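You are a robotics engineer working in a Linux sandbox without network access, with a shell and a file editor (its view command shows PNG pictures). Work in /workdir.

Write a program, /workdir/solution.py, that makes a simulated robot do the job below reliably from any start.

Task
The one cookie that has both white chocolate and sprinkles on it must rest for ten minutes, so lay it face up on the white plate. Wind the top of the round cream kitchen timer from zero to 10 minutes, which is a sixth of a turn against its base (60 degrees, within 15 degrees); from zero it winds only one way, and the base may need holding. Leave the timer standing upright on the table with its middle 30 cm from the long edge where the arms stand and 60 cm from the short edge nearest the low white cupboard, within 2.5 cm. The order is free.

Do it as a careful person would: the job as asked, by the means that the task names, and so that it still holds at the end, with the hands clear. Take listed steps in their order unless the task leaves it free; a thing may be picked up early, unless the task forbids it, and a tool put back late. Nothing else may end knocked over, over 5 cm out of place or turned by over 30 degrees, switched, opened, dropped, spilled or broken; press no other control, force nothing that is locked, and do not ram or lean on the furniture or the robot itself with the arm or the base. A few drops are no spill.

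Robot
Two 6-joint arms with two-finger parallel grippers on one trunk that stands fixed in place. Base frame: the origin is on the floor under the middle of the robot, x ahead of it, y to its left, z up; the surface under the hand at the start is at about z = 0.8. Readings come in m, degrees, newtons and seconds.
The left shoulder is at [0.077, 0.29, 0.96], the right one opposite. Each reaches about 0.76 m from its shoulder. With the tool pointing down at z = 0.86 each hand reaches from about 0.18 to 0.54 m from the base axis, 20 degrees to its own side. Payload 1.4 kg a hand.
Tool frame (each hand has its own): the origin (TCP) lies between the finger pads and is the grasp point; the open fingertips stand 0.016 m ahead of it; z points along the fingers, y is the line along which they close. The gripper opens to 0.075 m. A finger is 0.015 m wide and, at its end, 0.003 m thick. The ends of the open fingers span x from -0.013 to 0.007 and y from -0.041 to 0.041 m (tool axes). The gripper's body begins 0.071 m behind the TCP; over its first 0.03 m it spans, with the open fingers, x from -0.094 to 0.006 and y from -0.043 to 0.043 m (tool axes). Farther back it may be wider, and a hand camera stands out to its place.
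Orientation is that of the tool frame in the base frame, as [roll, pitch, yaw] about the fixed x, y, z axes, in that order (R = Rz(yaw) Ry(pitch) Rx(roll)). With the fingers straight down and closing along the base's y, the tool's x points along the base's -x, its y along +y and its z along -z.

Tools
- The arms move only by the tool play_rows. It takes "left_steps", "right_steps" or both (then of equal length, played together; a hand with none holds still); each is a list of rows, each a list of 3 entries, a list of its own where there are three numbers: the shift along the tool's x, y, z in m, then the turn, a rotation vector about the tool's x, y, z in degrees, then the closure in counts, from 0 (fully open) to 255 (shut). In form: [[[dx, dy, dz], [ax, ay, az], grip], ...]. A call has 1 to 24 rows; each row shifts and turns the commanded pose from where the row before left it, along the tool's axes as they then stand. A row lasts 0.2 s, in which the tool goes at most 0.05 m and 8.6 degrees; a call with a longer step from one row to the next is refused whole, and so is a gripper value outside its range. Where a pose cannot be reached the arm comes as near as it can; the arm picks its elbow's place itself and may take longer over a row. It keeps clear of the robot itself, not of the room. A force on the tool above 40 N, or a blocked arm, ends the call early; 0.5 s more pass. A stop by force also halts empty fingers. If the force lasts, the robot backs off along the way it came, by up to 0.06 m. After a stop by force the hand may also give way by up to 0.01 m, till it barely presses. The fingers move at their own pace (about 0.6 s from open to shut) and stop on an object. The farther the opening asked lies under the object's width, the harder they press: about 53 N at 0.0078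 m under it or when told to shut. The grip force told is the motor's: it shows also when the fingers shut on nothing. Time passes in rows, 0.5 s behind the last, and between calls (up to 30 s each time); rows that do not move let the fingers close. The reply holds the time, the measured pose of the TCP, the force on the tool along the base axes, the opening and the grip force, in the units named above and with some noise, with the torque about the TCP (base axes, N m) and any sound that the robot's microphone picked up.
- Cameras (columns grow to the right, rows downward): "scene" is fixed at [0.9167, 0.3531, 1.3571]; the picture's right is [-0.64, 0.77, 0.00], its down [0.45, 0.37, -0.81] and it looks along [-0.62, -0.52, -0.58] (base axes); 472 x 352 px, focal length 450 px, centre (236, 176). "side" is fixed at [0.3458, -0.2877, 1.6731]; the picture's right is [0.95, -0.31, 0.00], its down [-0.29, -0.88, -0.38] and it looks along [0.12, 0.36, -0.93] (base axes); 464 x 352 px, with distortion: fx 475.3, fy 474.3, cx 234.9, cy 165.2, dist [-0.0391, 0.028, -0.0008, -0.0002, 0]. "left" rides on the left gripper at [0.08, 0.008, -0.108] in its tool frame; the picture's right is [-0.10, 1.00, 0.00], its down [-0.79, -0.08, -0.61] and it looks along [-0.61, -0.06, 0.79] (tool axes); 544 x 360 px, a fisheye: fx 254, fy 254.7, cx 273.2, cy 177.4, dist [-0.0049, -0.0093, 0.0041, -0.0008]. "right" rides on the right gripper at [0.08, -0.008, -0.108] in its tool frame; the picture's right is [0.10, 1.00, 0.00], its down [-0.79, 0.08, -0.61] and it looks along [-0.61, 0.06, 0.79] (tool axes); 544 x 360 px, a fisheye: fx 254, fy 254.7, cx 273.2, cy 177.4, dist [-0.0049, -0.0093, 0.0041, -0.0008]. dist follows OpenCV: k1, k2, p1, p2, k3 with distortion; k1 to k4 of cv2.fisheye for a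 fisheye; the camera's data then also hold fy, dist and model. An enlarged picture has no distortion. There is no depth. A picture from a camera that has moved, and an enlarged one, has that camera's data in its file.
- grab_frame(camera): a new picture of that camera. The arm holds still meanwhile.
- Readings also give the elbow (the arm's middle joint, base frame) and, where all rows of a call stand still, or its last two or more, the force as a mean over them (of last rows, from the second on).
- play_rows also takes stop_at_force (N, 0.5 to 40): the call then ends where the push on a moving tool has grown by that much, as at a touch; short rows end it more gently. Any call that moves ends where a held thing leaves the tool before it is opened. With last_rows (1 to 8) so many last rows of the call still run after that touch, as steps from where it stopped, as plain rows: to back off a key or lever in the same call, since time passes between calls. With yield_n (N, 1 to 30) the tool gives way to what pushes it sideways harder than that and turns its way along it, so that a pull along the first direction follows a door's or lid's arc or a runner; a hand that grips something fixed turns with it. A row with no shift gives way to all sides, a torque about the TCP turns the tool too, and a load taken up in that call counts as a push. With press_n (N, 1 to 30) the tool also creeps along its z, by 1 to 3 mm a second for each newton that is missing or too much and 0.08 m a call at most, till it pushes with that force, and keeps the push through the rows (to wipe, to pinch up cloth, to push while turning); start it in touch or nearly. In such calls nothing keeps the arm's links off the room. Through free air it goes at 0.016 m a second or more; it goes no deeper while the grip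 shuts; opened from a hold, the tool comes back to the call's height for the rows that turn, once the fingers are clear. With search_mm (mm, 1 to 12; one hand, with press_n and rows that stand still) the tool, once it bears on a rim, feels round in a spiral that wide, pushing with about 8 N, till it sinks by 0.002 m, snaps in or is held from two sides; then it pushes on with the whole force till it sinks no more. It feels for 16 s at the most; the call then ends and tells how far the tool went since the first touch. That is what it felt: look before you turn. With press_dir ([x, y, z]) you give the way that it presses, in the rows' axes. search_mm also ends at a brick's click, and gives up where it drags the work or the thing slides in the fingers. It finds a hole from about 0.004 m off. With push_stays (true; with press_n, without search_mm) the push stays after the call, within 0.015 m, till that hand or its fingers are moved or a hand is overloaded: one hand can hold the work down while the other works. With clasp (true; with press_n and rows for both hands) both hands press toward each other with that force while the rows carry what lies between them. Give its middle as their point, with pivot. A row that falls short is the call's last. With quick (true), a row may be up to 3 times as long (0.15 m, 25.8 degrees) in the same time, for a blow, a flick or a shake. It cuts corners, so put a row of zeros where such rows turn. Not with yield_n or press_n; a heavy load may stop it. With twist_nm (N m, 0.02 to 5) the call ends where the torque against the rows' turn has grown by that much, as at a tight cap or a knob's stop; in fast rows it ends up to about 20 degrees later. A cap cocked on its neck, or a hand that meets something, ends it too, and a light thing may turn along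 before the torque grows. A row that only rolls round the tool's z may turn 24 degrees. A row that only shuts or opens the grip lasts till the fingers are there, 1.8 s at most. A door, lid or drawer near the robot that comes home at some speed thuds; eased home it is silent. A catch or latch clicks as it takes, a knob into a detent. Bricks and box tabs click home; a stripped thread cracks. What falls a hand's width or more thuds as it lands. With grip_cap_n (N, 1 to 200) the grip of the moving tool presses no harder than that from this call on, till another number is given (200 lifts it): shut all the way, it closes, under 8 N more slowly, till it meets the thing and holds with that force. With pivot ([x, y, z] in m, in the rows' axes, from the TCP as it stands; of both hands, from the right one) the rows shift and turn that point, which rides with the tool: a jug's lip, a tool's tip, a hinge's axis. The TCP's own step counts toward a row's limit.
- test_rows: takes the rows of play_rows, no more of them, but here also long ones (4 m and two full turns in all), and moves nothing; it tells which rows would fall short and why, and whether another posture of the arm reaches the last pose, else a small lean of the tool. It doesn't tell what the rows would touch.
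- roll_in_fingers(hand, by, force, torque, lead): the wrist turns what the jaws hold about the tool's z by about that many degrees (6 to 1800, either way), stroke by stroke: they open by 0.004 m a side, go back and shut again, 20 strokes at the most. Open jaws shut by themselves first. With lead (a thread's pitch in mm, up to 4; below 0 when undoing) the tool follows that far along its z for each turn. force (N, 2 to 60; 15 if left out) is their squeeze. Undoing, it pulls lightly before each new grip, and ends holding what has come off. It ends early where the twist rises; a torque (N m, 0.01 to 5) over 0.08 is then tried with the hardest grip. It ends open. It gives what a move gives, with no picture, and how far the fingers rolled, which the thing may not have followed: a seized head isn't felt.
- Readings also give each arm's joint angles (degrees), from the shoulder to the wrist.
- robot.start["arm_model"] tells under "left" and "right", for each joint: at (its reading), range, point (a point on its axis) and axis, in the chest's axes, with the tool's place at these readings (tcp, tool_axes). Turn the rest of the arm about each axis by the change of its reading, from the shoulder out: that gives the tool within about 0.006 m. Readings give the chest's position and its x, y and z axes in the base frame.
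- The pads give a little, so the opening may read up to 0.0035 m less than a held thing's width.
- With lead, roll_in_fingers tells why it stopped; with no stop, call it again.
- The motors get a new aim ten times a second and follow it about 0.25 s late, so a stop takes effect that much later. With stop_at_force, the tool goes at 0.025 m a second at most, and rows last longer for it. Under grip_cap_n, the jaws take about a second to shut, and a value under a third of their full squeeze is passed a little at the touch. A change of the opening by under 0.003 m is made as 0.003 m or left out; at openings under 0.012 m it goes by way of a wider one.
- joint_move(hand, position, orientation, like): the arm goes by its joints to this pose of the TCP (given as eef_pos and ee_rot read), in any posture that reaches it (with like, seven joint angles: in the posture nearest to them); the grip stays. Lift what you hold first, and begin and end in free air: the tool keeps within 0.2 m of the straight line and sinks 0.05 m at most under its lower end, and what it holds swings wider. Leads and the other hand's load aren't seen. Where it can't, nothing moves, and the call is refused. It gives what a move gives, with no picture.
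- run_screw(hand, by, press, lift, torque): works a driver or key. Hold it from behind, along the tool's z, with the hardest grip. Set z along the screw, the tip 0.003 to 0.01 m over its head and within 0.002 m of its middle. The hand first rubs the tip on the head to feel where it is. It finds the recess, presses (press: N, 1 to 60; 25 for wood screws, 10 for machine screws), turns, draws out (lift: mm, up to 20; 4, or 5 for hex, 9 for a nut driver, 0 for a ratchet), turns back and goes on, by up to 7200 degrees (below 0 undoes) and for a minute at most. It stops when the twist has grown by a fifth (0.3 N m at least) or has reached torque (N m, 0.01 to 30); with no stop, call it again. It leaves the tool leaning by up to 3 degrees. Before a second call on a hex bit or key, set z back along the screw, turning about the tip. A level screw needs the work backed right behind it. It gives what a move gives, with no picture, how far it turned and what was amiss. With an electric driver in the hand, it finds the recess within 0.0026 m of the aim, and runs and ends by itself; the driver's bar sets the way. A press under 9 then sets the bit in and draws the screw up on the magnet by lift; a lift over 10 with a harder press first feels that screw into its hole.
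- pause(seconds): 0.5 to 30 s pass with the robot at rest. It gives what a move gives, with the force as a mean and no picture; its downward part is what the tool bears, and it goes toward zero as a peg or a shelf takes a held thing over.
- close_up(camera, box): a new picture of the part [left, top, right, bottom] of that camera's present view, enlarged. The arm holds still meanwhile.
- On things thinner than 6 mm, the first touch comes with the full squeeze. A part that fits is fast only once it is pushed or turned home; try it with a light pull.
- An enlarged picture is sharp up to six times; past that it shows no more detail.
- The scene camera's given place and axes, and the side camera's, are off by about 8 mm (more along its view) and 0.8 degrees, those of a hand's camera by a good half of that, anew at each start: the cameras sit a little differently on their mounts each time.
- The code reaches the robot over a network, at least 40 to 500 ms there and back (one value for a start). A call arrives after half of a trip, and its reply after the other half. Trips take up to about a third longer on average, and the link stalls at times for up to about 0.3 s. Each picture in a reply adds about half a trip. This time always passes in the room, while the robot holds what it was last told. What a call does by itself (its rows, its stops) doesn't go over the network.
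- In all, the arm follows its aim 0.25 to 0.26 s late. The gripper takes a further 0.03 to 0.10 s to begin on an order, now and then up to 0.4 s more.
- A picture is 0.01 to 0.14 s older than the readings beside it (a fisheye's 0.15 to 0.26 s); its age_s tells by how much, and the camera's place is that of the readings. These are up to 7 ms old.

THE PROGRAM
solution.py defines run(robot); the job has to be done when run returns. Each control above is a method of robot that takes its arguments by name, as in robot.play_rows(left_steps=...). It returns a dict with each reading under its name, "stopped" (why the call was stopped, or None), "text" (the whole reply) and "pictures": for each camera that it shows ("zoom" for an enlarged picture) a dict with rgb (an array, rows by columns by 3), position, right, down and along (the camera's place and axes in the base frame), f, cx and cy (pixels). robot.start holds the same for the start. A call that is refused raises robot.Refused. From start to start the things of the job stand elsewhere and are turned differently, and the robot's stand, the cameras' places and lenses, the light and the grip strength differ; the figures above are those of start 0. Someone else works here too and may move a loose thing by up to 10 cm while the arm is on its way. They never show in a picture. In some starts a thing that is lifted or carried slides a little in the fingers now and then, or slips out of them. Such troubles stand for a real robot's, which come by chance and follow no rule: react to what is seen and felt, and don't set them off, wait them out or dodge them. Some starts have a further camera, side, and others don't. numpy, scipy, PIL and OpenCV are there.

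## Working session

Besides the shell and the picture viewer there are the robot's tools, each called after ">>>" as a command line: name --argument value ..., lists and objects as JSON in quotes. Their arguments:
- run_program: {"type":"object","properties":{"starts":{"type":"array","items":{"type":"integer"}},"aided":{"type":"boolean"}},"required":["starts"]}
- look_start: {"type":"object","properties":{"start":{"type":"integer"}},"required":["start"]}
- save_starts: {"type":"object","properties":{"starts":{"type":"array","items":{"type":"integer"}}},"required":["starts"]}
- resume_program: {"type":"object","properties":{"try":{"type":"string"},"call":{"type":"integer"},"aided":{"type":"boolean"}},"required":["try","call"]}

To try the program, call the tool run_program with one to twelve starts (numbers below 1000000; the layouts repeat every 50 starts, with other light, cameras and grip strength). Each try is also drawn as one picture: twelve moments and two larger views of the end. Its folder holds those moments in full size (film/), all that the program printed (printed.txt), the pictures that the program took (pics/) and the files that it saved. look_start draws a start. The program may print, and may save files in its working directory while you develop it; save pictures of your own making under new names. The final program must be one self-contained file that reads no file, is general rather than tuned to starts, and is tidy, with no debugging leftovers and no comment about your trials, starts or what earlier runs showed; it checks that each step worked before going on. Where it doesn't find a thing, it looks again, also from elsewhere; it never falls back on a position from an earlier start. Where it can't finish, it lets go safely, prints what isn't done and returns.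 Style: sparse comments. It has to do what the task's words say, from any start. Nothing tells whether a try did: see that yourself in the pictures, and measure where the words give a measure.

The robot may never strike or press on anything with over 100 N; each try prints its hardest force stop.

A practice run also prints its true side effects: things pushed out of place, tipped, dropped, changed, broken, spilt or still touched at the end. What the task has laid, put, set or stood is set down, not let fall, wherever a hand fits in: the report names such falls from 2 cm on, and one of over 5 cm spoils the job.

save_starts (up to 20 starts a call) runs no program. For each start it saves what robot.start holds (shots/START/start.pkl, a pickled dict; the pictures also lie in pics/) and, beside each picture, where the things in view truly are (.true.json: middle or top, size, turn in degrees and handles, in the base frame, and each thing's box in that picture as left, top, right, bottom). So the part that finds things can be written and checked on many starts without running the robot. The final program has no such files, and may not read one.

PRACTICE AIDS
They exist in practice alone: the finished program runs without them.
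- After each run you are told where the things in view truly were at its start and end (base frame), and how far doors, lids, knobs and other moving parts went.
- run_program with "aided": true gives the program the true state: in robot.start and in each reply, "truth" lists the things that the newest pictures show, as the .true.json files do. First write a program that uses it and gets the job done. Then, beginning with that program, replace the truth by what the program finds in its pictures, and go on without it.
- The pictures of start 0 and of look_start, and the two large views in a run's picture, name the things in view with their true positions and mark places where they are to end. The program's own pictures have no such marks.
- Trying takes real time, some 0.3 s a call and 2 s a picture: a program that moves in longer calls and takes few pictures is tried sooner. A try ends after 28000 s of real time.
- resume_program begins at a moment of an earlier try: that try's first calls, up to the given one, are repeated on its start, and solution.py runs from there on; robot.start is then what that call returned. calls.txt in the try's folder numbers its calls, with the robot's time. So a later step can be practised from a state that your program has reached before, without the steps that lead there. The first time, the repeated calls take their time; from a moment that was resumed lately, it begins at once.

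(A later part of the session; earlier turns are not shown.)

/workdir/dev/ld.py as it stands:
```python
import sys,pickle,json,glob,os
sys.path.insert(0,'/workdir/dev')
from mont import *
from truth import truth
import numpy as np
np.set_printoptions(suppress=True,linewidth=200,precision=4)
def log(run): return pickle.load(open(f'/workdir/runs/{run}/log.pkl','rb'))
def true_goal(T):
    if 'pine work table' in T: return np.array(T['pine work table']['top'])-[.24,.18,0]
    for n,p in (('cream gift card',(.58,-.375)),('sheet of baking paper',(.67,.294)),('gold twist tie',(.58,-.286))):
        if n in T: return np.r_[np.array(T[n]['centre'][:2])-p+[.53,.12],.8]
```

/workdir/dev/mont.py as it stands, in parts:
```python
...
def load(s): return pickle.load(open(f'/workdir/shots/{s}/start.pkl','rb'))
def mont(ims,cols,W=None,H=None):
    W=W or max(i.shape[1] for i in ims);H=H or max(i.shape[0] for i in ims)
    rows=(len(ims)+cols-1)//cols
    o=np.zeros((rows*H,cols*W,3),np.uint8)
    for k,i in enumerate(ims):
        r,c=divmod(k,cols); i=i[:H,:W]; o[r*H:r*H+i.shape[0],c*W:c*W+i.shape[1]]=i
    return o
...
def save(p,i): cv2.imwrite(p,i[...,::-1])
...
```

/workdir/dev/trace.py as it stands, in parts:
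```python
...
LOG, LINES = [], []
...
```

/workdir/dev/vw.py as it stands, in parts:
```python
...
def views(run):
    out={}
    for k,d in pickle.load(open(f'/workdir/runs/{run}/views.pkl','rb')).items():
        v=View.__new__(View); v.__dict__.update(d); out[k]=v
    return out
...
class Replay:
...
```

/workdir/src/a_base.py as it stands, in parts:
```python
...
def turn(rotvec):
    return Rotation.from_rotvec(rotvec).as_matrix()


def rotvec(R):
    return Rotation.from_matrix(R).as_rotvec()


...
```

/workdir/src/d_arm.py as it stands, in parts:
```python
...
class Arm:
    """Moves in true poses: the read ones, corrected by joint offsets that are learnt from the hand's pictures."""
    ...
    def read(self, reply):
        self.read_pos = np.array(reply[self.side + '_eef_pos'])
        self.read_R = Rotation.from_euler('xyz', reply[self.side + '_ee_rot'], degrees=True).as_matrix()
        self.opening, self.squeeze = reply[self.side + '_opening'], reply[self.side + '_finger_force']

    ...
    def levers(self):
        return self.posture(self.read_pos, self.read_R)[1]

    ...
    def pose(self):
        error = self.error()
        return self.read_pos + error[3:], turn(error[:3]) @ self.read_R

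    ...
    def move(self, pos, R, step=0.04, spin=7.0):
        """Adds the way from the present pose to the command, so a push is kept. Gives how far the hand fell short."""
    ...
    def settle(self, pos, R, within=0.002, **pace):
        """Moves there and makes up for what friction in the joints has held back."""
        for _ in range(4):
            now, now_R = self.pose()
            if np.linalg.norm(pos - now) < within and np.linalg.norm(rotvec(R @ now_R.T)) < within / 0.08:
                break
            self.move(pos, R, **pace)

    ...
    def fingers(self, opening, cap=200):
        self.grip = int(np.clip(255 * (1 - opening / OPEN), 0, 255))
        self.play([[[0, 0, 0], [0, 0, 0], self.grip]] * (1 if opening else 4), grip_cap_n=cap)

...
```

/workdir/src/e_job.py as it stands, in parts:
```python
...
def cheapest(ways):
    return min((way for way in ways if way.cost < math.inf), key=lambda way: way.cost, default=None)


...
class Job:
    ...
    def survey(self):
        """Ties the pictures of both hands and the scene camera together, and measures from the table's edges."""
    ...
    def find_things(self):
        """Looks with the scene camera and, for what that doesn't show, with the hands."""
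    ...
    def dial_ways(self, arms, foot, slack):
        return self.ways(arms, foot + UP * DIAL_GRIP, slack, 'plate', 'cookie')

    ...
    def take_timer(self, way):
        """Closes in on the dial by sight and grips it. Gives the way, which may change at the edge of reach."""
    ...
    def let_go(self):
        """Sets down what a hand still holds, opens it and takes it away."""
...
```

```bash
cd /workdir && cut -c1-200 runs/049_start55/trace.txt | awk '$1>=178 && $1<=260' | grep -vE 'fit_timer|look\(|settle|glide' | sed -E 's/ +/ /g; s/move\(left, //' | grep -vE '^[0-9]+ [0-9.]+ sight_timer' | cut -c1-190
```

```text
178 277.3 meet_timer(left) -> ([587.4, 169.7, 801.1] V35)
181 278.4 fingers(left, 0) @ ([582.7, 168.0, 859.8] R(h15.9 t29.6 r-0.2)) o60.2/40.5 f[-2.1, 0.3, 0.1]
182 284.2 [582.7, 168.0, 831.8], R(h15.9 t29.6 r-0.2), 0.010) -> [-4.6, 36.2, 6.4, -5.0, -0.3, -26.6] @ ([587.7, 168.3, 858.4] R(h15.5 t31.7 r-0.5)) o60.2/39.7 f[3.5, -2.7, 10.2]
183 285.5 [582.7, 168.0, 858.4], R(h15.9 t29.6 r-0.2)) -> [-1.6, 29.8, 0.4, -5.3, 0.1, -0.3] @ ([588.0, 167.8, 858.6] R(h15.8 t31.3 r-0.6)) o60.2/39.6 f[0.3, -0.5, 6.4]
184 286.7 [582.5, 169.2, 858.6], R(h2.5 t29.6 r-0.2)) -> [8.5, 13.8, -15.6, -5.8, 0.5, 0.1] @ ([588.3, 168.7, 858.5] R(h3.4 t30.4 r-0.8)) o60.2/40.3 f[1.4, -0.9, 7.4]
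185 288.1 [582.5, 170.5, 858.5], R(h-10.9 t29.6 r-0.2)) -> [8.7, 15.1, -0.4, -5.5, 1.4, -0.1] @ ([588.0, 169.0, 858.6] R(h-10.9 t30.6 r-0.6)) o60.2/39.9 f[2.6, -0.6, 6.6]
186 289.5 [582.9, 171.7, 858.6], R(h-24.3 t29.6 r-0.2)) -> [14.7, 21.5, -1.5, -3.9, 3.4, 0.3] @ ([586.8, 168.3, 858.3] R(h-24.2 t31.1 r-0.5)) o60.2/40.6 f[-2.3, 0.3, 4.6]
187 290.9 [583.5, 172.8, 858.3], R(h-37.7 t29.6 r-0.2)) -> [9.1, 10.2, 12.2, -1.2, 1.6, -0.6] @ ([584.7, 171.2, 859.0] R(h-38.4 t30.4 r-0.3)) o60.2/40.8 f[0.9, -1.0, 3.4]
188 292.3 [584.4, 173.7, 859.0], R(h-51.1 t29.6 r-0.2)) -> [5.4, -1.4, 6.8, 0.2, 1.7, 0.1] @ ([584.1, 172.0, 858.8] R(h-51.5 t29.8 r-0.5)) o60.2/40.4 f[-9.1, -1.0, 3.2]
189 293.8 [584.4, 173.7, 858.8], R(h-51.1 t29.6 r-0.2)) -> [4.0, -2.4, 6.8, 0.0, 1.6, -0.2] @ ([584.3, 172.1, 859.1] R(h-51.5 t29.7 r-0.5)) o60.2/40.5 f[-4.3, -0.2, 2.9]
190 295.0 [610.6, 162.1, 886.3], R(h-52.2 t36.2 r3.5), 0.010, 3) -> [-40.0, -123.2, -9.6, 23.9, -8.5, 26.1] @ ([586.7, 170.6, 860.3] R(h-51.8 t29.9 r-0.7)) o60.2/40.3 f[-7.8, 0.4, -0.4]
191 296.4 [584.4, 173.7, 859.8], R(h-51.1 t29.6 r-0.2)) -> [8.2, 0.6, 8.7, -2.1, 2.5, -0.8] @ ([586.5, 171.2, 860.6] R(h-51.6 t30.0 r-0.5)) o60.2/40.7 f[5.4, -1.1, 2.1]
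192 297.6 [584.4, 173.7, 859.8], R(h-51.1 t29.6 r-0.2)) -> [8.3, 10.0, 0.6, -1.4, 1.6, -0.4] @ ([585.8, 172.1, 860.2] R(h-51.2 t30.4 r-0.1)) o60.2/40.2 f[5.6, -1.1, 3.8]
193 298.8 fingers(left, 0.075) @ ([584.7, 173.7, 857.9] R(h-51.0 t29.9 r0.0)) o75.1/0.0 f[2.5, -1.1, 0.9]
194 299.8 [575.3, 185.3, 905.0], R(h-51.0 t29.9 r0.0), 0.015) -> [-10.3, -34.1, -5.3, 3.7, -0.3, 15.6] @ ([571.6, 185.6, 889.4] R(h-50.7 t28.2 r-1.1)) o75.1/0.2 f[-0.9, -0.5, -3.0]
195 301.2 read_dial() -> True zero 103 wound 76
195 301.2 [557.6, 181.5, 895.4], R(h-30.3 t29.0 r-0.4), 0.015, 6) -> [-3.3, 4.5, 5.4, -2.4, -4.2, -3.6] @ ([560.0, 185.7, 899.0] R(h-30.7 t29.1 r-0.1)) o75.1/0.0 f[9.1, 0.6, 2.1]
196 302.7 [543.6, 177.4, 901.4], R(h-10.0 t30.0 r0.0), 0.015, 6) -> [2.3, 0.7, -6.2, -0.1, -0.1, -0.1] @ ([543.6, 177.5, 901.5] R(h-9.6 t30.1 r-0.1)) o75.1/0.1 f[3.0, -0.8, -0.6]
197 304.1 meet_timer(left) -> ([589.2, 169.5, 801.2] V37)
200 305.2 find_mark(V37, [589.2, 169.5, 801.2]) -> 178.848
201 311.2 twist_dial(-13)
201 311.2 take_timer(W(left c0.2 [587.9, 169.6, 843.0] h-24 t30)) -> W(left c0.2 [587.9, 169.6, 843.0] h-24 t30)
201 311.2 [546.7, 187.8, 901.4], R(h-23.9 t30.0 r-0.0), 0.015, 6) -> [-9.1, 4.5, -4.1, 2.4, 2.0, -2.6] @ ([544.3, 185.8, 903.9] R(h-23.6 t30.0 r0.6)) o75.1/0.2 f[-5.4, 0.8, -2.7]
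202 313.6 meet_timer(left) -> ([589.3, 169.9, 800.9] V39)
205 314.7 [550.4, 186.2, 871.0], R(h-23.9 t30.0 r0.0)) -> [0.0, 16.0, -4.3, -2.3, 1.1, -9.2] @ ([552.7, 185.1, 880.2] R(h-23.6 t30.8 r0.4)) o75.1/0.0 f[0.3, 1.2, 1.0]
206 321.1 [550.4, 186.2, 871.0], R(h-23.9 t30.0 r0.0)) -> [4.1, 7.7, 0.2, -0.6, 0.2, -0.3] @ ([551.0, 186.0, 871.3] R(h-23.9 t30.5 r-0.0)) o75.1/0.1 f[-0.4, -0.5, 0.8]
207 322.3 meet_timer(left) -> ([589.9, 169.9, 800.8] V41)
210 323.4 [582.4, 172.0, 859.4], R(h-23.9 t30.0 r0.0)) -> [4.2, -5.0, 2.7, 1.0, -4.5, 4.1] @ ([581.4, 176.5, 855.3] R(h-24.0 t29.8 r-0.3)) o75.1/0.0 f[-6.1, 1.5, 0.6]
211 328.5 [582.4, 172.0, 859.4], R(h-23.9 t30.0 r0.0)) -> [0.9, -4.9, 4.4, -0.0, 0.9, -0.5] @ ([582.4, 171.2, 859.8] R(h-24.1 t29.8 r-0.2)) o75.1/0.1 f[2.1, 0.3, 0.1]
212 329.7 meet_timer(left) -> ([589.6, 170.0, 800.8] V43)
215 330.8 fingers(left, 0) @ ([582.3, 172.8, 858.6] R(h-23.9 t29.9 r-0.0)) o60.8/40.7 f[-3.9, 1.0, 0.9]
216 336.0 [582.3, 172.8, 830.6], R(h-23.9 t29.9 r-0.0), 0.010) -> [17.3, 36.4, 1.0, -6.9, 3.3, -27.0] @ ([589.2, 169.4, 857.6] R(h-23.9 t32.2 r-0.1)) o60.8/41.0 f[5.4, -0.3, 9.5]
217 337.2 [582.3, 172.8, 857.6], R(h-23.9 t29.9 r-0.0)) -> [13.5, 32.4, 0.1, -7.0, 2.7, 0.2] @ ([589.4, 170.0, 857.5] R(h-23.9 t31.9 r0.0)) o60.8/41.0 f[-3.3, 1.6, 5.4]
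218 338.4 [581.9, 171.9, 857.5], R(h-15.4 t29.9 r-0.0)) -> [6.2, 29.1, 11.8, -7.3, 2.1, -0.2] @ ([589.2, 169.8, 857.7] R(h-16.1 t31.6 r0.1)) o60.8/40.9 f[2.7, -0.1, 5.2]
219 339.7 [581.7, 171.0, 857.7], R(h-6.9 t29.9 r-0.0)) -> [5.4, 24.0, -4.8, -6.7, 0.9, -0.1] @ ([588.3, 170.1, 857.8] R(h-6.6 t31.3 r-0.2)) o60.8/40.7 f[0.8, -0.2, 3.5]
220 340.9 [581.7, 171.0, 857.8], R(h-6.9 t29.9 r-0.0)) -> [-1.4, 20.0, -6.6, -5.2, 0.5, -0.2] @ ([586.8, 170.5, 858.0] R(h-6.5 t31.0 r0.2)) o60.8/41.2 f[3.5, -1.4, 4.6]
221 342.1 [619.9, 160.8, 885.4], R(h-6.7 t39.4 r-1.2), 0.010, 3) -> [-39.5, -142.2, -2.2, 29.7, -8.0, 26.7] @ ([590.2, 168.8, 858.6] R(h-6.4 t31.0 r0.1)) o60.8/41.2 f[-12.4, 3.0, 0.4]
222 343.7 [581.7, 171.0, 858.6], R(h-6.9 t29.9 r-0.0)) -> [2.5, 24.6, -6.6, -8.1, 1.6, -0.0] @ ([589.8, 169.4, 858.6] R(h-6.5 t31.3 r-0.0)) o60.8/41.1 f[1.6, -0.5, 0.8]
223 344.9 [581.7, 171.0, 858.6], R(h-6.9 t29.9 r-0.0)) -> [3.2, 28.0, -3.1, -7.2, 2.1, 0.2] @ ([588.8, 168.9, 858.4] R(h-6.7 t31.5 r-0.0)) o60.8/41.5 f[-0.4, -0.3, 0.2]
224 346.2 [581.7, 171.0, 858.6], R(h-6.9 t29.9 r-0.0)) -> [-1.6, 3.7, 4.0, 0.4, -0.9, -0.9] @ ([581.2, 171.9, 859.5] R(h-7.1 t30.1 r0.1)) o60.8/40.3 f[11.6, -3.6, 0.5]
225 347.4 fingers(left, 0.075) @ ([570.4, 174.5, 854.7] R(h-7.4 t27.3 r0.2)) o74.8/0.0 f[-1.7, 0.8, -0.1]
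226 348.4 [556.8, 176.2, 905.0], R(h-7.4 t27.3 r0.2), 0.015) -> [-7.7, -30.5, 2.8, 4.6, -1.7, 11.2] @ ([552.2, 177.9, 893.8] R(h-7.5 t25.5 r0.4)) o74.8/0.1 f[0.9, 0.2, -2.1]
227 349.8 read_dial() -> True zero 123 wound 48
227 349.8 [543.6, 177.4, 901.4], R(h-10.0 t30.0 r-0.0), 0.015, 6) -> [3.6, -1.1, -7.0, -1.2, -0.1, -3.8] @ ([544.8, 177.5, 905.2] R(h-9.6 t30.0 r-0.2)) o74.8/0.0 f[5.6, -1.4, 0.8]
228 351.1 meet_timer(left) -> ([588.7, 168.3, 801.5] V45)
231 352.2 find_mark(V45, [588.7, 168.3, 801.5]) -> 171.355
232 356.2 twist_dial(15)
232 356.2 take_timer(W(left c0.2 [587.9, 169.6, 843.0] h-4 t30)) -> W(left c0.2 [587.9, 169.6, 843.0] h-4 t30)
232 356.2 [543.0, 172.6, 901.4], R(h-3.9 t30.0 r0.0), 0.015, 6) -> [3.6, 2.4, 10.2, 0.2, -0.3, -1.3] @ ([542.8, 173.0, 902.7] R(h-4.5 t30.2 r-0.2)) o74.8/0.1 f[1.8, 0.5, 0.0]
233 358.2 meet_timer(left) -> ([588.7, 167.9, 801.3] V47)
236 359.3 [547.0, 172.4, 871.0], R(h-3.9 t30.0 r0.0)) -> [8.8, 24.3, -0.4, -1.4, 1.1, -10.9] @ ([548.3, 171.3, 881.9] R(h-3.9 t31.4 r-0.4)) o74.8/0.1 f[-5.1, 1.9, 1.2]
237 365.3 [547.0, 172.4, 871.0], R(h-3.9 t30.0 r0.0)) -> [-1.9, 1.2, -6.5, 0.3, -0.9, 1.5] @ ([546.7, 173.3, 869.5] R(h-3.5 t30.1 r0.1)) o74.8/0.1 f[-6.7, 2.1, 0.8]
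238 366.5 meet_timer(left) -> ([588.6, 168.0, 801.2] V49)
241 367.6 [581.9, 170.0, 859.4], R(h-3.9 t30.0 r0.0)) -> [-4.7, -1.0, -6.2, 1.3, 3.3, 0.5] @ ([580.6, 166.7, 858.8] R(h-3.5 t29.9 r0.3)) o74.8/0.1 f[-10.4, 1.9, -1.4]
242 373.0 [581.9, 170.0, 859.4], R(h-3.9 t30.0 r0.0)) -> [-1.9, -0.1, 0.8, -0.8, -0.6, -0.2] @ ([582.7, 170.6, 859.6] R(h-3.9 t30.0 r0.1)) o74.8/0.2 f[-6.1, 0.8, 0.1]
243 374.3 meet_timer(left) -> ([588.9, 168.3, 801.2] V51)
246 375.4 fingers(left, 0) @ ([581.5, 169.8, 859.0] R(h-4.3 t29.8 r0.0)) o60.8/41.4 f[-1.9, -0.4, 0.6]
247 381.8 [581.5, 169.8, 831.0], R(h-4.3 t29.8 r0.0), 0.010) -> [2.8, 50.7, -2.9, -10.0, 1.0, -26.4] @ ([591.6, 168.8, 857.4] R(h-4.1 t32.7 r0.1)) o60.8/40.9 f[1.2, -0.9, 7.4]
248 383.0 [581.5, 169.8, 857.4], R(h-4.3 t29.8 r0.0)) -> [5.2, 46.7, 0.7, -10.1, 0.8, -0.5] @ ([591.6, 169.0, 857.9] R(h-4.4 t32.5 r-0.1)) o60.8/41.4 f[2.3, -1.5, 4.8]
249 384.4 [581.7, 170.9, 857.9], R(h-13.8 t29.8 r0.0)) -> [9.1, 33.8, -6.3, -8.9, 2.9, 0.1] @ ([590.6, 167.9, 857.8] R(h-13.5 t31.8 r-0.0)) o60.8/42.0 f[-4.4, 1.1, 2.3]
250 385.8 [582.0, 171.9, 857.8], R(h-23.3 t29.8 r0.0)) -> [11.4, 14.7, 2.1, -4.3, 0.4, 0.3] @ ([586.3, 171.4, 857.5] R(h-23.4 t30.8 r-0.2)) o60.8/41.6 f[-1.2, -1.4, 2.9]
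251 387.0 [582.0, 171.9, 857.5], R(h-23.3 t29.8 r0.0)) -> [2.4, -6.4, 8.1, 0.5, 0.5, -0.5] @ ([581.4, 171.4, 858.0] R(h-23.8 t29.5 r-0.2)) o60.8/41.2 f[2.0, -0.9, 3.8]
252 388.2 [614.2, 165.6, 885.0], R(h-23.8 t37.6 r1.4), 0.010, 3) -> [-32.4, -148.6, 0.0, 32.1, -5.7, 26.0] @ ([582.1, 171.4, 859.0] R(h-23.9 t29.0 r-0.4)) o60.8/41.7 f[-9.1, 2.1, 1.2]
253 389.8 fingers(left, 0.075) @ ([583.3, 171.5, 859.2] R(h-23.8 t29.2 r-0.3)) o74.8/0.0 f[-4.4, 1.4, 1.0]
254 390.9 [570.0, 177.6, 905.0], R(h-23.8 t29.2 r-0.3), 0.015) -> [-5.0, -23.1, -0.2, 0.7, 1.2, 17.7] @ ([569.3, 176.4, 887.3] R(h-23.8 t27.9 r-0.6)) o74.8/0.1 f[-1.3, -1.1, -1.8]
255 392.3 read_dial() -> True zero 107 wound 72
255 392.3 [543.6, 177.4, 901.4], R(h-10.0 t30.0 r-0.0), 0.015, 6) -> [4.0, 6.6, 6.2, -2.7, -2.0, -4.4] @ ([546.3, 179.4, 905.8] R(h-10.4 t30.4 r-0.2)) o74.8/0.0 f[9.2, -1.3, 1.0]
256 393.5 meet_timer(left) -> ([589.4, 169.8, 801.1] V53)
259 394.6 find_mark(V53, [589.4, 169.8, 801.1]) -> 178.539
260 400.2 twist_dial(-9)
260 400.2 take_timer(W(left c0.2 [587.9, 169.6, 843.0] h-14 t30)) -> W(left c0.2 [587.9, 169.6, 843.0] h-14 t30)
260 400.2 [544.2, 180.4, 901.4], R(h-13.9 t30.0 r-0.0), 0.015, 6) -> [-3.2, 3.7, -12.8, 0.4, -1.2, -1.8] @ ([543.8, 181.6, 903.1] R(h-13.1 t30.2 r0.2)) o74.8/0.0 f[8.3, -2.5, 0.3]
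```

```bash
cd /workdir && cat > dev/t_rd.py <<'E'
exec(open('/workdir/dev/vw.py').read())
import re
ims=[]
for run in sys.argv[1:]:
    V=views(run); L=open(f'runs/{run}/trace.txt').read().split('\n')
    for i,l in enumerate(L):
        m=re.search(r'find_mark\(V(\d+), (\[.*?\])\) -> (\S+)',l)
        if m:
            rd=[x for x in L[:i] if 'read_dial' in x][-1]
            im=V[int(m[1])].rgb; im=cv2.resize(im,(300,int(300*im.shape[0]/im.shape[1])))[:300][::-1,::-1]
            ims.append(lab(np.ascontiguousarray(im),run[9:]+' '+l[:3]+' '+rd.split('True')[1]))
save('view/rd.png',mont(ims,6))
E
python dev/t_rd.py 049_start55 049_start53
```

```text
(no output)
```

View /workdir/view/rd.png

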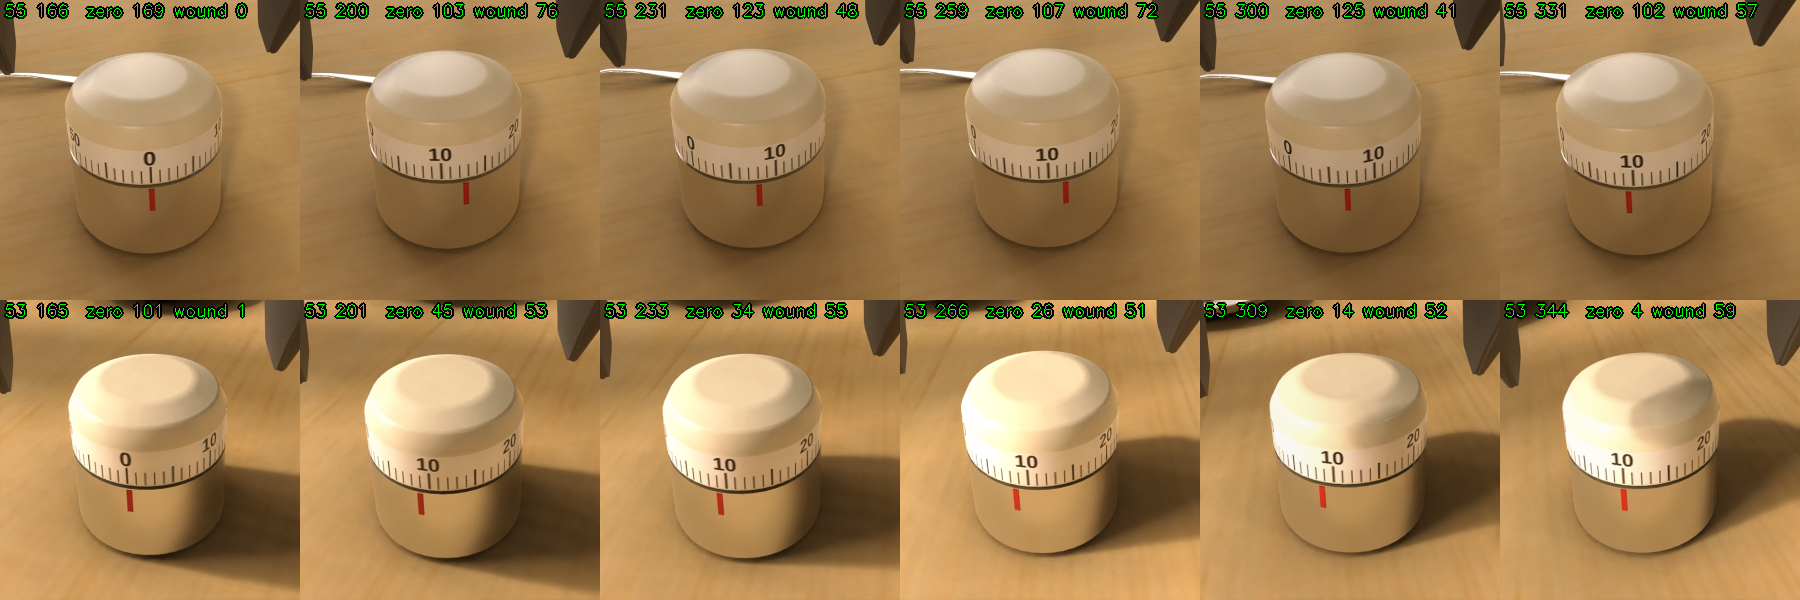

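```bash
cd /workdir && cat > dev/t_tw.py <<'E'
import glob,re,sys
for f in sorted(sum((glob.glob(f'runs/{p}*/trace.txt') for p in sys.argv[1:]),[])):
    L=open(f).read().split('\n'); out=[]; last=None
    for i,l in enumerate(L):
        m=re.search(r'read_dial\(\) -> True zero (\S+) wound (\S+)',l)
        if m:
            z,w=float(m[1]),float(m[2])
            out.append('%d'%w+('(b%+d)'%((z+w-last+180)%360-180) if last is not None else '')); last=z+w
        m=re.search(r'twist_dial\((\S+)\)',l)
        if m:
            j=next((k for k in range(i,len(L)) if 'fingers(left, 0)' in L[k]),None)
            if j and 'move' in L[j+1]:
                a,b=[re.search(r'@ \((\[.*?\]) R\(h(\S+) t(\S+) r(\S+)\)',L[k]) for k in (j,j+1)]
                d=[y-x for x,y in zip(eval(a[1]),eval(b[1]))]
                out.append('[%s t%.0f dx%.0f dt%.1f]'%(m[1],float(a[3]),(d[0]**2+d[1]**2)**.5,float(b[3])-float(a[3])))
    print(f[5:-10],' '.join(out))
E
python dev/t_tw.py 048 049
```

```text
048_start14 0 [63 t30 dx5 dt1.7] 76(b+10) [-13 t30 dx10 dt3.0] 39(b-18) [24 t30 dx11 dt3.5] 71(b+8) [-8 t30 dx7 dt2.5] 52(b-3) [11 t30 dx10 dt2.9] 62(b-1)
048_start29 0 [63 t22 dx1 dt0.6] 60(b+1)
048_start30 0 [63 t22 dx0 dt0.4] 63(b+5)
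048_start31 0 [63 t22 dx0 dt0.3] 66(b+3)
048_start32 1 [62 t22 dx2 dt0.9] 65(b-2)
048_start33 0 [63 t22 dx0 dt0.4] 60(b-3)
048_start34 1 [62 t22 dx2 dt0.9] 64(b+1)
048_start35 1 [62 t22 dx1 dt0.7] 61(b-5)
048_start36 0 [63 t22 dx0 dt0.8] 63(b+2)
048_start37 1 [62 t22 dx1 dt0.7] 63(b-1)
048_start38 2 [61 t30 dx1 dt0.8] 61(b-5)
048_start39 0 [63 t30 dx5 dt1.7] 67(b+0)
049_start50 1 [62 t22 dx0 dt0.5] 61(b-3)
049_start51 1 [62 t22 dx2 dt0.8] 63(b+1)
049_start52 0 [63 t22 dx1 dt0.7] 60(b-1)
049_start53 1 [62 t22 dx0 dt0.8] 53(b-4) [10 t22 dx0 dt0.4] 55(b-9) [8 t22 dx1 dt0.6] 51(b-12) [12 t22 dx0 dt0.7] 52(b-11) [11 t22 dx0 dt0.3] 59(b-3)
049_start54 0 [63 t22 dx1 dt0.2] 60(b+2)
049_start55 0 [63 t30 dx5 dt2.1] 76(b+10) [-13 t30 dx8 dt2.3] 48(b-8) [15 t30 dx10 dt2.9] 72(b+8) [-9 t30 dx10 dt2.9] 41(b-13) [22 t30 dx8 dt2.5] 57(b-7)
049_start56 0 [63 t22 dx4 dt1.3] 71(b+5) [-8 t22 dx1 dt0.6] 61(b+5)
049_start57 0 [63 t22 dx0 dt0.8] 67(b+5)
049_start58 1 [62 t22 dx1 dt0.9] 61(b+1)
049_start59 0 [63 t30 dx0 dt0.5] 64(b-2)
049_start60 0 [63 t22 dx0 dt0.5] 63(b-1)
049_start64 
```

```bash
cd /workdir && cat > dev/t_k.py <<'E'
exec(open('/workdir/dev/vw.py').read())
for run in sys.argv[1:]:
    L=log(run); arm=Arm(Replay(L),'left'); P,R=arm.read_pos.copy(),arm.read_R.copy(); rows=[]
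    for k,(n,kw,r) in enumerate(L):
        if n!='play_rows' or 'left_steps' not in kw: continue
        for d,a,g in kw['left_steps']:
            P=P+R@np.array(d); R=R@turn(np.radians(a))
        arm.read(r); J=arm.levers()
        dq=np.linalg.solve(J,np.r_[rotvec(R@arm.read_R.T),P-arm.read_pos])
        tau=J.T@np.r_[r['left_wrist_torque'],r['left_wrist_force']]
        rows.append(np.r_[k,dq,tau])
    rows=np.array(rows); out=[]
    for j in range(6):
        x,y=rows[:,1+j],rows[:,7+j]; A=np.c_[x,np.ones_like(x)]; c=np.linalg.lstsq(A,y,rcond=None)[0]
        out.append('K%.1f r%.2f sd%.1f'%(-c[0],np.corrcoef(x,y)[0,1],np.degrees(x.std())))
    print(run,' | '.join(out))
E
python dev/t_k.py 049_start55 049_start53 048_start14 049_start56
```

```text
049_start55 K35.7 r-0.38 sd0.2 | K52.0 r-0.61 sd1.0 | K96.2 r-0.75 sd0.7 | K2.5 r-0.08 sd1.9 | K3.7 r-0.21 sd0.5 | K7.5 r-0.42 sd0.3
049_start53 K43.2 r-0.47 sd0.2 | K67.9 r-0.78 sd1.2 | K84.4 r-0.77 sd0.9 | K6.7 r-0.20 sd1.7 | K4.8 r-0.21 sd0.4 | K13.8 r-0.54 sd0.3
048_start14 K-0.1 r0.04 sd7.4 | K-0.2 r0.02 sd9.9 | K0.1 r-0.02 sd16.1 | K0.4 r-0.06 sd11.4 | K0.2 r-0.09 sd4.8 | K-0.1 r0.11 sd10.0
049_start56 K5.1 r-0.17 sd0.7 | K30.3 r-0.52 sd1.7 | K-0.9 r0.03 sd3.0 | K3.4 r-0.18 sd3.2 | K0.7 r-0.09 sd1.0 | K1.5 r-0.17 sd0.7
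```

```bash
cd /workdir && cat > dev/t_k2.py <<'E'
exec(open('/workdir/dev/vw.py').read())
np.set_printoptions(precision=2,suppress=True,linewidth=170)
for run,a,b in (('049_start55',180,194),('049_start55',214,226),('049_start53',182,196)):
    L=log(run); arm=Arm(Replay(L),'left'); P,R=arm.read_pos.copy(),arm.read_R.copy(); rows=[]
    for k,(n,kw,r) in enumerate(L):
        if n!='play_rows' or 'left_steps' not in kw: continue
        for d,t,g in kw['left_steps']:
            P=P+R@np.array(d); R=R@turn(np.radians(t))
        arm.read(r); J=arm.levers()
        dq=np.linalg.solve(J,np.r_[rotvec(R@arm.read_R.T),P-arm.read_pos])
        tau=J.T@np.r_[r['left_wrist_torque'],r['left_wrist_force']]
        if a<=k<=b: print(k,'dq',np.degrees(dq),'tau',-tau,r['left_wrist_force'],r['left_wrist_torque'])
    print()
E
python dev/t_k2.py
```

```text
181 dq [ 0.15  0.28  0.17 -0.01  0.17  0.15] tau [ 0.11 -0.19 -0.56 -0.51  0.04 -0.07] [-2.1, 0.3, 0.1] [0.08, 0.0, 0.0]
182 dq [ 0.2   2.29  1.99 -1.73  0.77 -0.56] tau [ 0.91  5.44  4.09  1.38 -0.06  0.11] [3.5, -2.7, 10.2] [0.11, 0.29, 0.06]
183 dq [ 0.23  2.57  0.93  0.73  1.3  -0.83] tau [ 0.23  3.44  2.22  0.61  0.25 -0.07] [0.3, -0.5, 6.4] [0.2, -0.12, -0.01]
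184 dq [0.11 1.82 1.96 1.14 1.38 0.01] tau [0.24 4.13 2.92 1.01 0.17 0.01] [1.4, -0.9, 7.4] [0.17, -0.14, 0.06]
185 dq [0.05 1.32 2.43 2.14 1.04 0.15] tau [-0.1   3.87  3.04  1.28  0.06  0.06] [2.6, -0.6, 6.6] [0.0, -0.14, 0.09]
186 dq [0.19 1.52 1.42 4.44 0.6  0.72] tau [-0.04  2.38  1.07  0.05 -0.13  0.22] [-2.3, 0.3, 4.6] [-0.17, -0.18, 0.18]
187 dq [ 0.15  1.87  0.78  5.43 -0.32  0.41] tau [ 0.31  2.11  1.61  0.72 -0.23  0.07] [0.9, -1.0, 3.4] [-0.13, -0.21, 0.1]
188 dq [ 0.22  1.84  1.04  5.18 -0.92  0.3 ] tau [ 1.54  0.99 -1.09 -1.65 -0.66  0.4 ] [-9.1, -1.0, 3.2] [-0.12, -0.21, 0.12]
189 dq [ 0.28  1.56  1.59  4.75 -1.29  0.11] tau [ 0.57  1.32  0.04 -0.57 -0.39  0.18] [-4.3, -0.2, 2.9] [-0.17, -0.22, 0.07]
190 dq [ 0.15  0.71  0.01 -0.17 -0.24  0.14] tau [ 0.76 -1.02 -2.14 -1.87 -0.2   0.28] [-7.8, 0.4, -0.4] [0.04, 0.02, 0.02]
191 dq [ 0.2  -0.02  1.46 -0.84 -0.83 -0.09] tau [-0.09  1.66  2.08  1.42 -0.07 -0.16] [5.4, -1.1, 2.1] [-0.05, 0.0, -0.01]
192 dq [ 0.23  0.29  0.76  0.26 -1.17  0.07] tau [-0.12  2.49  2.62  1.51 -0.19 -0.1 ] [5.6, -1.1, 3.8] [-0.12, 0.08, 0.0]
193 dq [ 0.22  0.3   0.35  0.34 -0.74  0.03] tau [ 0.25  0.76  1.    0.69 -0.13 -0.04] [2.5, -1.1, 0.9] [-0.04, -0.01, 0.02]
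194 dq [ 0.29 -1.09 -0.28  0.41 -0.37  0.29] tau [ 0.32 -1.49 -1.03 -0.27 -0.06  0.07] [-0.9, -0.5, -3.0] [-0.07, -0.07, 0.04]

215 dq [-0.09  0.41 -0.26  0.15 -0.12 -0.22] tau [-0.01  0.06 -0.83 -0.86 -0.1   0.08] [-3.9, 1.0, 0.9] [-0.1, 0.02, -0.01]
216 dq [-0.06  2.08  2.22 -1.71 -0.58  0.02] tau [-0.49  5.21  4.3   1.67  0.11 -0.14] [5.4, -0.3, 9.5] [0.15, 0.33, -0.06]
217 dq [-0.06  1.98  1.54  1.06 -0.87  0.2 ] tau [-0.43  2.56  0.87 -0.28 -0.03  0.05] [-3.3, 1.6, 5.4] [-0.12, -0.06, 0.01]
218 dq [-0.09  1.61  1.53  3.13 -1.17 -0.47] tau [-0.23  3.2   2.64  1.22  0.05 -0.12] [2.7, -0.1, 5.2] [-0.02, -0.18, -0.07]
219 dq [-0.15  1.25  1.56  4.91 -0.92 -0.38] tau [ 0.12  2.22  1.67  0.77 -0.02 -0.11] [0.8, -0.2, 3.5] [-0.04, -0.29, -0.12]
220 dq [-0.09  0.95  1.59  6.26 -0.36 -0.25] tau [ 0.33  3.14  2.89  1.57 -0.09 -0.  ] [3.5, -1.4, 4.6] [-0.07, -0.33, -0.05]
221 dq [-0.04  0.67  0.09 -0.41 -0.15 -0.16] tau [ 0.04 -1.02 -3.31 -2.82 -0.04 -0.01] [-12.4, 3.0, 0.4] [-0.06, -0.08, 0.0]
222 dq [-0.   -0.16  1.07  0.82  0.25  0.09] tau [0.03 0.7  0.84 0.56 0.06 0.  ] [1.6, -0.5, 0.8] [0.04, -0.12, 0.03]
223 dq [ 0.12 -0.61  1.19  2.73  0.6   0.22] tau [ 0.19  0.35  0.25  0.22 -0.07  0.05] [-0.4, -0.3, 0.2] [-0.09, -0.26, 0.02]
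224 dq [ 0.06 -0.16  0.5   3.17  0.56 -0.08] tau [ 0.29  1.63  3.7   2.98 -0.02  0.11] [11.6, -3.6, 0.5] [0.03, -0.14, 0.09]
225 dq [-0.01 -0.21  0.43  0.51  0.19 -0.24] tau [-0.17 -0.18 -0.49 -0.37  0.07 -0.04] [-1.7, 0.8, -0.1] [0.0, -0.07, -0.02]
226 dq [-0.06 -0.98 -0.39  0.31  0.1  -0.41] tau [-0.19 -0.91 -0.38  0.13  0.11 -0.06] [0.9, 0.2, -2.1] [0.04, -0.07, -0.02]

182 dq [ 0.11  2.92  2.31 -4.17  0.28 -0.39] tau [ 0.37  4.99  3.04  0.    0.19 -0.06] [-0.9, -0.8, 13.0] [0.23, 0.36, 0.08]
183 dq [ 0.19  3.46  1.28 -2.91  0.36 -0.63] tau [ 0.34  3.9   0.52 -1.49  0.2  -0.27] [-7.9, 1.7, 11.3] [0.14, 0.0, -0.07]
184 dq [ 0.03  2.92  2.   -2.33  0.67  0.05] tau [0.37 5.12 3.43 0.61 0.1  0.06] [-0.4, -0.9, 11.9] [0.06, -0.08, 0.07]
185 dq [ 0.12  2.42  2.33 -0.5   1.01  0.7 ] tau [-0.06  4.71  3.77  0.94 -0.09  0.09] [2.5, -0.7, 11.0] [-0.13, 0.34, 0.05]
186 dq [-0.05  2.16  2.17  1.82  0.33  0.44] tau [ 0.44  3.06  1.75 -0.01 -0.18  0.13] [-1.3, -0.8, 7.8] [0.02, 0.2, 0.07]
187 dq [0.06 2.23 1.53 4.45 0.16 0.64] tau [ 0.1   2.43  1.22 -0.06 -0.18  0.15] [-1.7, 0.1, 6.0] [-0.14, 0.03, 0.07]
188 dq [ 0.07  2.05  1.64  5.57 -0.54  0.37] tau [ 0.27  2.12  0.81 -0.21 -0.33  0.21] [-2.7, -0.1, 5.1] [-0.24, -0.13, 0.11]
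189 dq [ 0.07  1.75  1.79  6.42 -1.09  0.06] tau [ 0.05  3.19  2.84  1.15 -0.31 -0.02] [2.4, -0.9, 6.2] [-0.32, -0.19, 0.04]
190 dq [ 0.07  1.16 -0.02 -0.57 -0.06  0.03] tau [ 0.42  0.13 -2.06 -1.92 -0.28  0.24] [-8.4, 1.6, 2.2] [-0.12, 0.0, -0.06]
191 dq [-0.01  0.51  0.78  0.3  -0.66 -0.12] tau [ 0.27  1.06  0.87  0.26 -0.19 -0.01] [0.5, -0.7, 2.3] [-0.08, 0.02, -0.03]
192 dq [-0.07  0.05  1.23  1.48 -1.1  -0.22] tau [-0.    1.51  2.33  1.4  -0.13 -0.1 ] [5.0, -1.5, 2.2] [-0.12, -0.01, 0.03]
193 dq [-0.01 -0.04  1.09  2.81 -1.25  0.03] tau [ 0.04  1.63  2.48  1.53 -0.2  -0.15] [5.1, -1.5, 2.2] [-0.21, -0.1, -0.02]
194 dq [ 0.02 -0.03  0.96  3.53 -1.38  0.23] tau [-0.14  1.48  2.42  1.56 -0.13 -0.1 ] [5.3, -1.3, 1.8] [-0.21, -0.12, 0.05]
195 dq [-0.02  0.1   0.79  0.24 -0.57  0.14] tau [-0.09  0.32  0.63  0.43  0.   -0.06] [1.6, -0.2, 0.3] [-0.04, -0.02, -0.01]
196 dq [ 0.23 -0.76 -0.31  0.32  0.01  0.28] tau [-0.26 -0.87 -0.82 -0.25  0.14  0.01] [-0.8, 0.8, -2.1] [0.03, -0.04, 0.02]
```

```bash
cd /workdir && cat dev/y2.py; cat dev/mk.sh; sed -n 1,3p runs/049_start55/calls.txt | cut -c1-200; sed -n 180,183p runs/049_start55/calls.txt | cut -c1-200
```

```text
def twist_variant(self, by, press, sub, cap):
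    arm, things = self.left, self.obstacles('plate', 'cookie')
    way = cheapest(way._replace(cost=way.cost + awkwardness(way._replace(heading=way.heading - by), things))
                   for way in self.dial_ways([arm], self.timer, 0))
    CAP[0] = cap
    self.take_timer(way)
    CAP[0] = 45
    self.zero, self.wound, self.read_at = self.zero - by, self.wound + by, None
    start, start_R = arm.pose()
    LEAD[:] = 0
    arm.shift(-UP * press)
    total = by + math.copysign(GIVE, by)
    worst = 0
    if not sub:
        for _ in range(4):
            pos, R = arm.pose()
            rest = total + math.degrees(rotvec(R @ start_R.T)[2])
            if abs(rest) < 1.5:
                break
            Q = turn(-UP * math.radians(rest))
            arm.move(self.timer + Q @ (pos - self.timer), Q @ R, spin=4)
        worst = apart(arm.pose()[0], start)
        arm.shift(UP * (press - start[2] + arm.pose()[0][2]))
    else:
        n = math.ceil(abs(total) / sub)
        for angle in np.r_[np.linspace(0, total, n + 1), total]:
            Q = turn(-UP * math.radians(angle))
            pos = self.timer + Q @ (start - self.timer)
            arm.move(np.r_[pos[:2], arm.pose()[0][2]], Q @ start_R, spin=4)
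            worst = max(worst, apart(arm.pose()[0], pos))
        now, R = arm.pose()
        LINES.append('lead %s %s' % (np.degrees(LEAD[:3]).round(1), _s(LEAD[3:])))
        arm.move(now - LEAD[3:], turn(-LEAD[:3]) @ R, 0.01, 3)
        eased = apart(arm.pose()[0], pos)
        arm.settle(pos, Q @ start_R, within=0.003)
        worst = '%.1f/%.1f' % (worst * 1000, eased * 1000)
    end = apart(arm.pose()[0], start)
    self.release(arm)
    return way, worst, end

CAP = [45]
LEAD = np.zeros(6)
_move = Arm.move
def move(self, pos, R, *a, **k):
    _move(self, pos, R, *a, **k)
    now, now_R = self.pose()
    LEAD[:] += np.r_[rotvec(R @ now_R.T), pos - now]
Arm.move = move
_fingers = Arm.fingers
def fingers(self, opening, cap=200):
    return _fingers(self, opening, CAP[0] if cap == 45 else cap)
Arm.fingers = fingers
_trace(globals(), 'twist_variant')

def work(self):
    self.let_go(); self.survey(); self.find_things()
    for _ in range(6):
        try:
            if apart(self.timer, self.goal) < 0.015: break
            self.carry_timer(self.zero)
        except Setback as e: print(e)
        self.let_go(); self.find_things()
    out = []
    for name, v in (('F', (0.020, 14, 45)), ('G', (0.028, 14, 45)), ('H', (0.020, 23, 45)), ('I', (0.015, 14, 45))):
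        try:
            if not self.read_dial():
                self.carry_timer(azimuth(self.goal - self.left.foot)); self.let_go(); self.find_things(); self.read_dial()
            line = name
            for target in (65, 5):
                w0, p0 = self.wound, self.timer
                by = target - w0
                way, worst, end = twist_variant(self, by, *v)
                self.let_go(); self.find_things()
                ok = self.read_dial()
                line += ' | by %d t%d err %d%s moved %.1f worst %s' % (by, way.tilt, (self.wound - w0 - by) * np.sign(by), '' if ok else '?', apart(self.timer, p0) * 1000, worst)
            print(line)
        except Setback as e:
            print(name, e); self.let_go(); self.find_things()
    self.let_go()
Job.work = work
cd /workdir; cat src/a_base.py src/b_reg.py src/c_find.py src/d_arm.py src/e_job.py > solution.py
[ "$1" = final ] || cat dev/trace.py >> solution.py
for f in "$@"; do [ -f "dev/$f.py" ] && cat "dev/$f.py" >> solution.py; done
python -c "import ast;ast.parse(open('/workdir/solution.py').read())"
1 2.2 s play_rows
2 4.0 s play_rows
3 6.3 s play_rows
180 280.4 s close_up
181 284.2 s play_rows
182 285.5 s play_rows
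183 286.7 s play_rows
```

```bash
cd /workdir && cat > dev/mkres.py <<'E'
import pickle,sys
s=pickle.load(open(f'/workdir/runs/{sys.argv[1]}/log.pkl','rb'))[0][2]
open('/workdir/dev/res.py','w').write(f'''
_MODEL = {s["arm_model"]!r}
_run2 = run
def run(robot):
    if 'left_eef_pos' not in robot.start: robot.start.update(robot.pause(seconds=0.5))
    robot.start.setdefault('arm_model', _MODEL); robot.start.setdefault('chest position', {list(s["chest position"])!r})
    _run2(robot)
''')
E
python dev/mkres.py 049_start55; cat > dev/z1.py <<'E'

def bend(arm, K, F):
    J = arm.levers()
    return J @ (J.T @ np.r_[0, 0, 0, 0, 0, -F] / K)
def nudge(arm, d):
    pos, R = arm.pose()
    arm.move(pos + d[3:], turn(d[:3]) @ R, 0.01, 3)
def work(self):
    self.let_go(); self.survey(); self.find_things()
    arm = self.left
    way = cheapest(self.dial_ways([arm], self.timer, 0))
    self.take_timer(way)
    for K4 in (10, 20, 40, 6):
        K = np.array([80, 80, 80, K4, 10, 10.])
        p0, R0 = arm.pose(); d = bend(arm, K, 4); line = 'K4 %d d %s' % (K4, np.r_[np.degrees(d[:3]), d[3:] * 1000].round(1))
        for s in (1, 1, 1, -1, -1, -1):
            nudge(arm, s * d); p, R = arm.pose()
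            line += '\n   %s %s f%s' % (((p - p0) * 1000).round(1), np.degrees(rotvec(R @ R0.T)).round(1), LOG[-1][2]['left_wrist_force'])
        print(line)
        arm.settle(p0, R0, within=0.002)
    self.let_go()
Job.work = work
E
sh dev/mk.sh z1 res
```

```text
(no output)
```

>>> resume_program --try "049_start55" --call 152

```text
start 55: the program ran to its end; ended at 384 s after 86 calls; force stops 0; side effects: none; picture: runs/051_start55/film.png
truly, at the start (base frame, m): sprinkled dipped cookie middle [0.506, -0.206, 0.804], turned 90.0 degrees; side plate middle [0.68, -0.14, 0.81], turned -90.0 degrees; dial middle [0.679, 0.004, 0.848], turned to 0.0 degrees (shut 0.0, open 355.0); kitchen timer middle [0.679, 0.004, 0.817], turned -113.0 degrees; pine work table top [0.82, 0.35, 0.8], turned -90.0 degrees; bent silver twist tie middle [0.477, -0.287, 0.801]; gold twist tie middle [0.63, -0.236, 0.801]; pink twist tie middle [0.63, -0.257, 0.801]; cream gift card middle [0.63, -0.325, 0.8], turned -4.0 degrees; pen middle [0.65, -0.4, 0.805], turned -2.0 degrees
truly, at the end (base frame, m): sprinkled dipped cookie middle [0.681, -0.139, 0.81], turned 92.0 degrees; side plate middle [0.68, -0.14, 0.81], turned -90.0 degrees; dial middle [0.59, 0.166, 0.848], turned to 0.0 degrees (shut 0.0, open 355.0); kitchen timer middle [0.59, 0.166, 0.817], turned -102.0 degrees; pine work table top [0.82, 0.35, 0.8], turned -90.0 degrees; bent silver twist tie middle [0.477, -0.287, 0.801]
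truly, parts that move: dial turns from 0 (shut) to 355 (open) degrees: 0 at the start, 0 to 0.6 on the way, 0 at the end; peg jaw turns from 0 (shut) to 14 (open) degrees: -0 at the start, -0 to -0 on the way, -0 at the end; peg jaw turns from 0 (shut) to 14 (open) degrees: -0 at the start, -0 to -0 on the way, -0 at the end
K4 10 d [  1.    4.    0.  -13.9   3.5 -21. ]
   [-0.5  0.3 -0.7] [ 0.1  0.2 -0. ] f[0.0, 0.9, 4.1]
   [-1.   0.8 -1.6] [0.1 0.4 0.1] f[1.8, 0.4, 10.3]
   [-1.6  0.4 -2.3] [0.1 0.4 0.1] f[1.9, 0.1, 11.9]
   [-1.1  0.2 -1.6] [0.1 0.4 0.2] f[-4.2, 2.1, 7.9]
   [ 0.1 -0.  -0.8] [0.2 0.6 0.2] f[-8.3, 1.9, 4.2]
   [ 2.1 -0.8  0. ] [0.2 0.3 0. ] f[-10.8, 4.2, 1.4]
K4 20 d [  0.8   3.2   0.  -10.5   2.7 -19.8]
   [-0.2  1.7 -0.9] [0.  0.1 0.1] f[-6.2, 1.5, 4.1]
   [-0.7  1.8 -1.7] [ 0.1  0.2 -0. ] f[-8.3, 2.8, 7.5]
   [-1.3  1.5 -2.4] [ 0.1  0.2 -0.1] f[-0.2, -0.5, 13.8]
   [-1.   0.3 -1.6] [ 0.1  0.2 -0.3] f[1.8, -0.1, 10.9]
   [ 0.1  0.6 -0.4] [ 0.   0.4 -0.1] f[3.3, -0.9, 7.0]
   [0.5 0.1 0.2] [ 0.1  0.4 -0.3] f[-5.9, 1.7, 1.0]
K4 40 d [  0.7   2.7   0.   -8.7   2.3 -19.2]
   [-0.5 -0.5 -0.5] [ 0.   0.  -0.2] f[4.2, -0.8, 5.2]
   [-0.6 -0.2 -1.7] [ 0.1  0.3 -0.2] f[-4.5, 1.7, 9.1]
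   [-1.1  0.1 -2.6] [ 0.1  0.3 -0. ] f[-2.6, 0.9, 14.5]
   [-0.4 -0.4 -1.4] [ 0.2  0.5 -0. ] f[1.0, 0.0, 11.5]
   [ 0.1 -0.  -0.9] [ 0.   0.4 -0. ] f[-3.5, -0.1, 7.3]
   [ 0.6 -0.5  0.2] [ 0.1  0.4 -0. ] f[1.5, 0.6, 3.4]
K4 6 d [  1.3   5.1   0.  -18.    4.5 -22.3]
   [-0.8  0.6 -1.2] [ 0.1  0.3 -0. ] f[-4.7, 1.3, 4.1]
   [-1.6  0.4 -2. ] [ 0.2  0.6 -0. ] f[2.0, -0.4, 9.7]
   [-3.3  1.  -3.5] [ 0.2  0.9 -0. ] f[4.1, -0.6, 14.9]
   [-1.4  0.9 -2.4] [ 0.1  0.7 -0. ] f[-6.3, 1.9, 9.2]
   [-0.2  1.1 -1.4] [0.  0.6 0. ] f[4.6, -0.9, 9.5]
   [ 1.   0.2 -0.7] [ 0.   0.3 -0. ] f[-7.9, 3.2, 3.1]
Not done: stand the timer at its place, lay the cookie on the plate, wind the timer.
```

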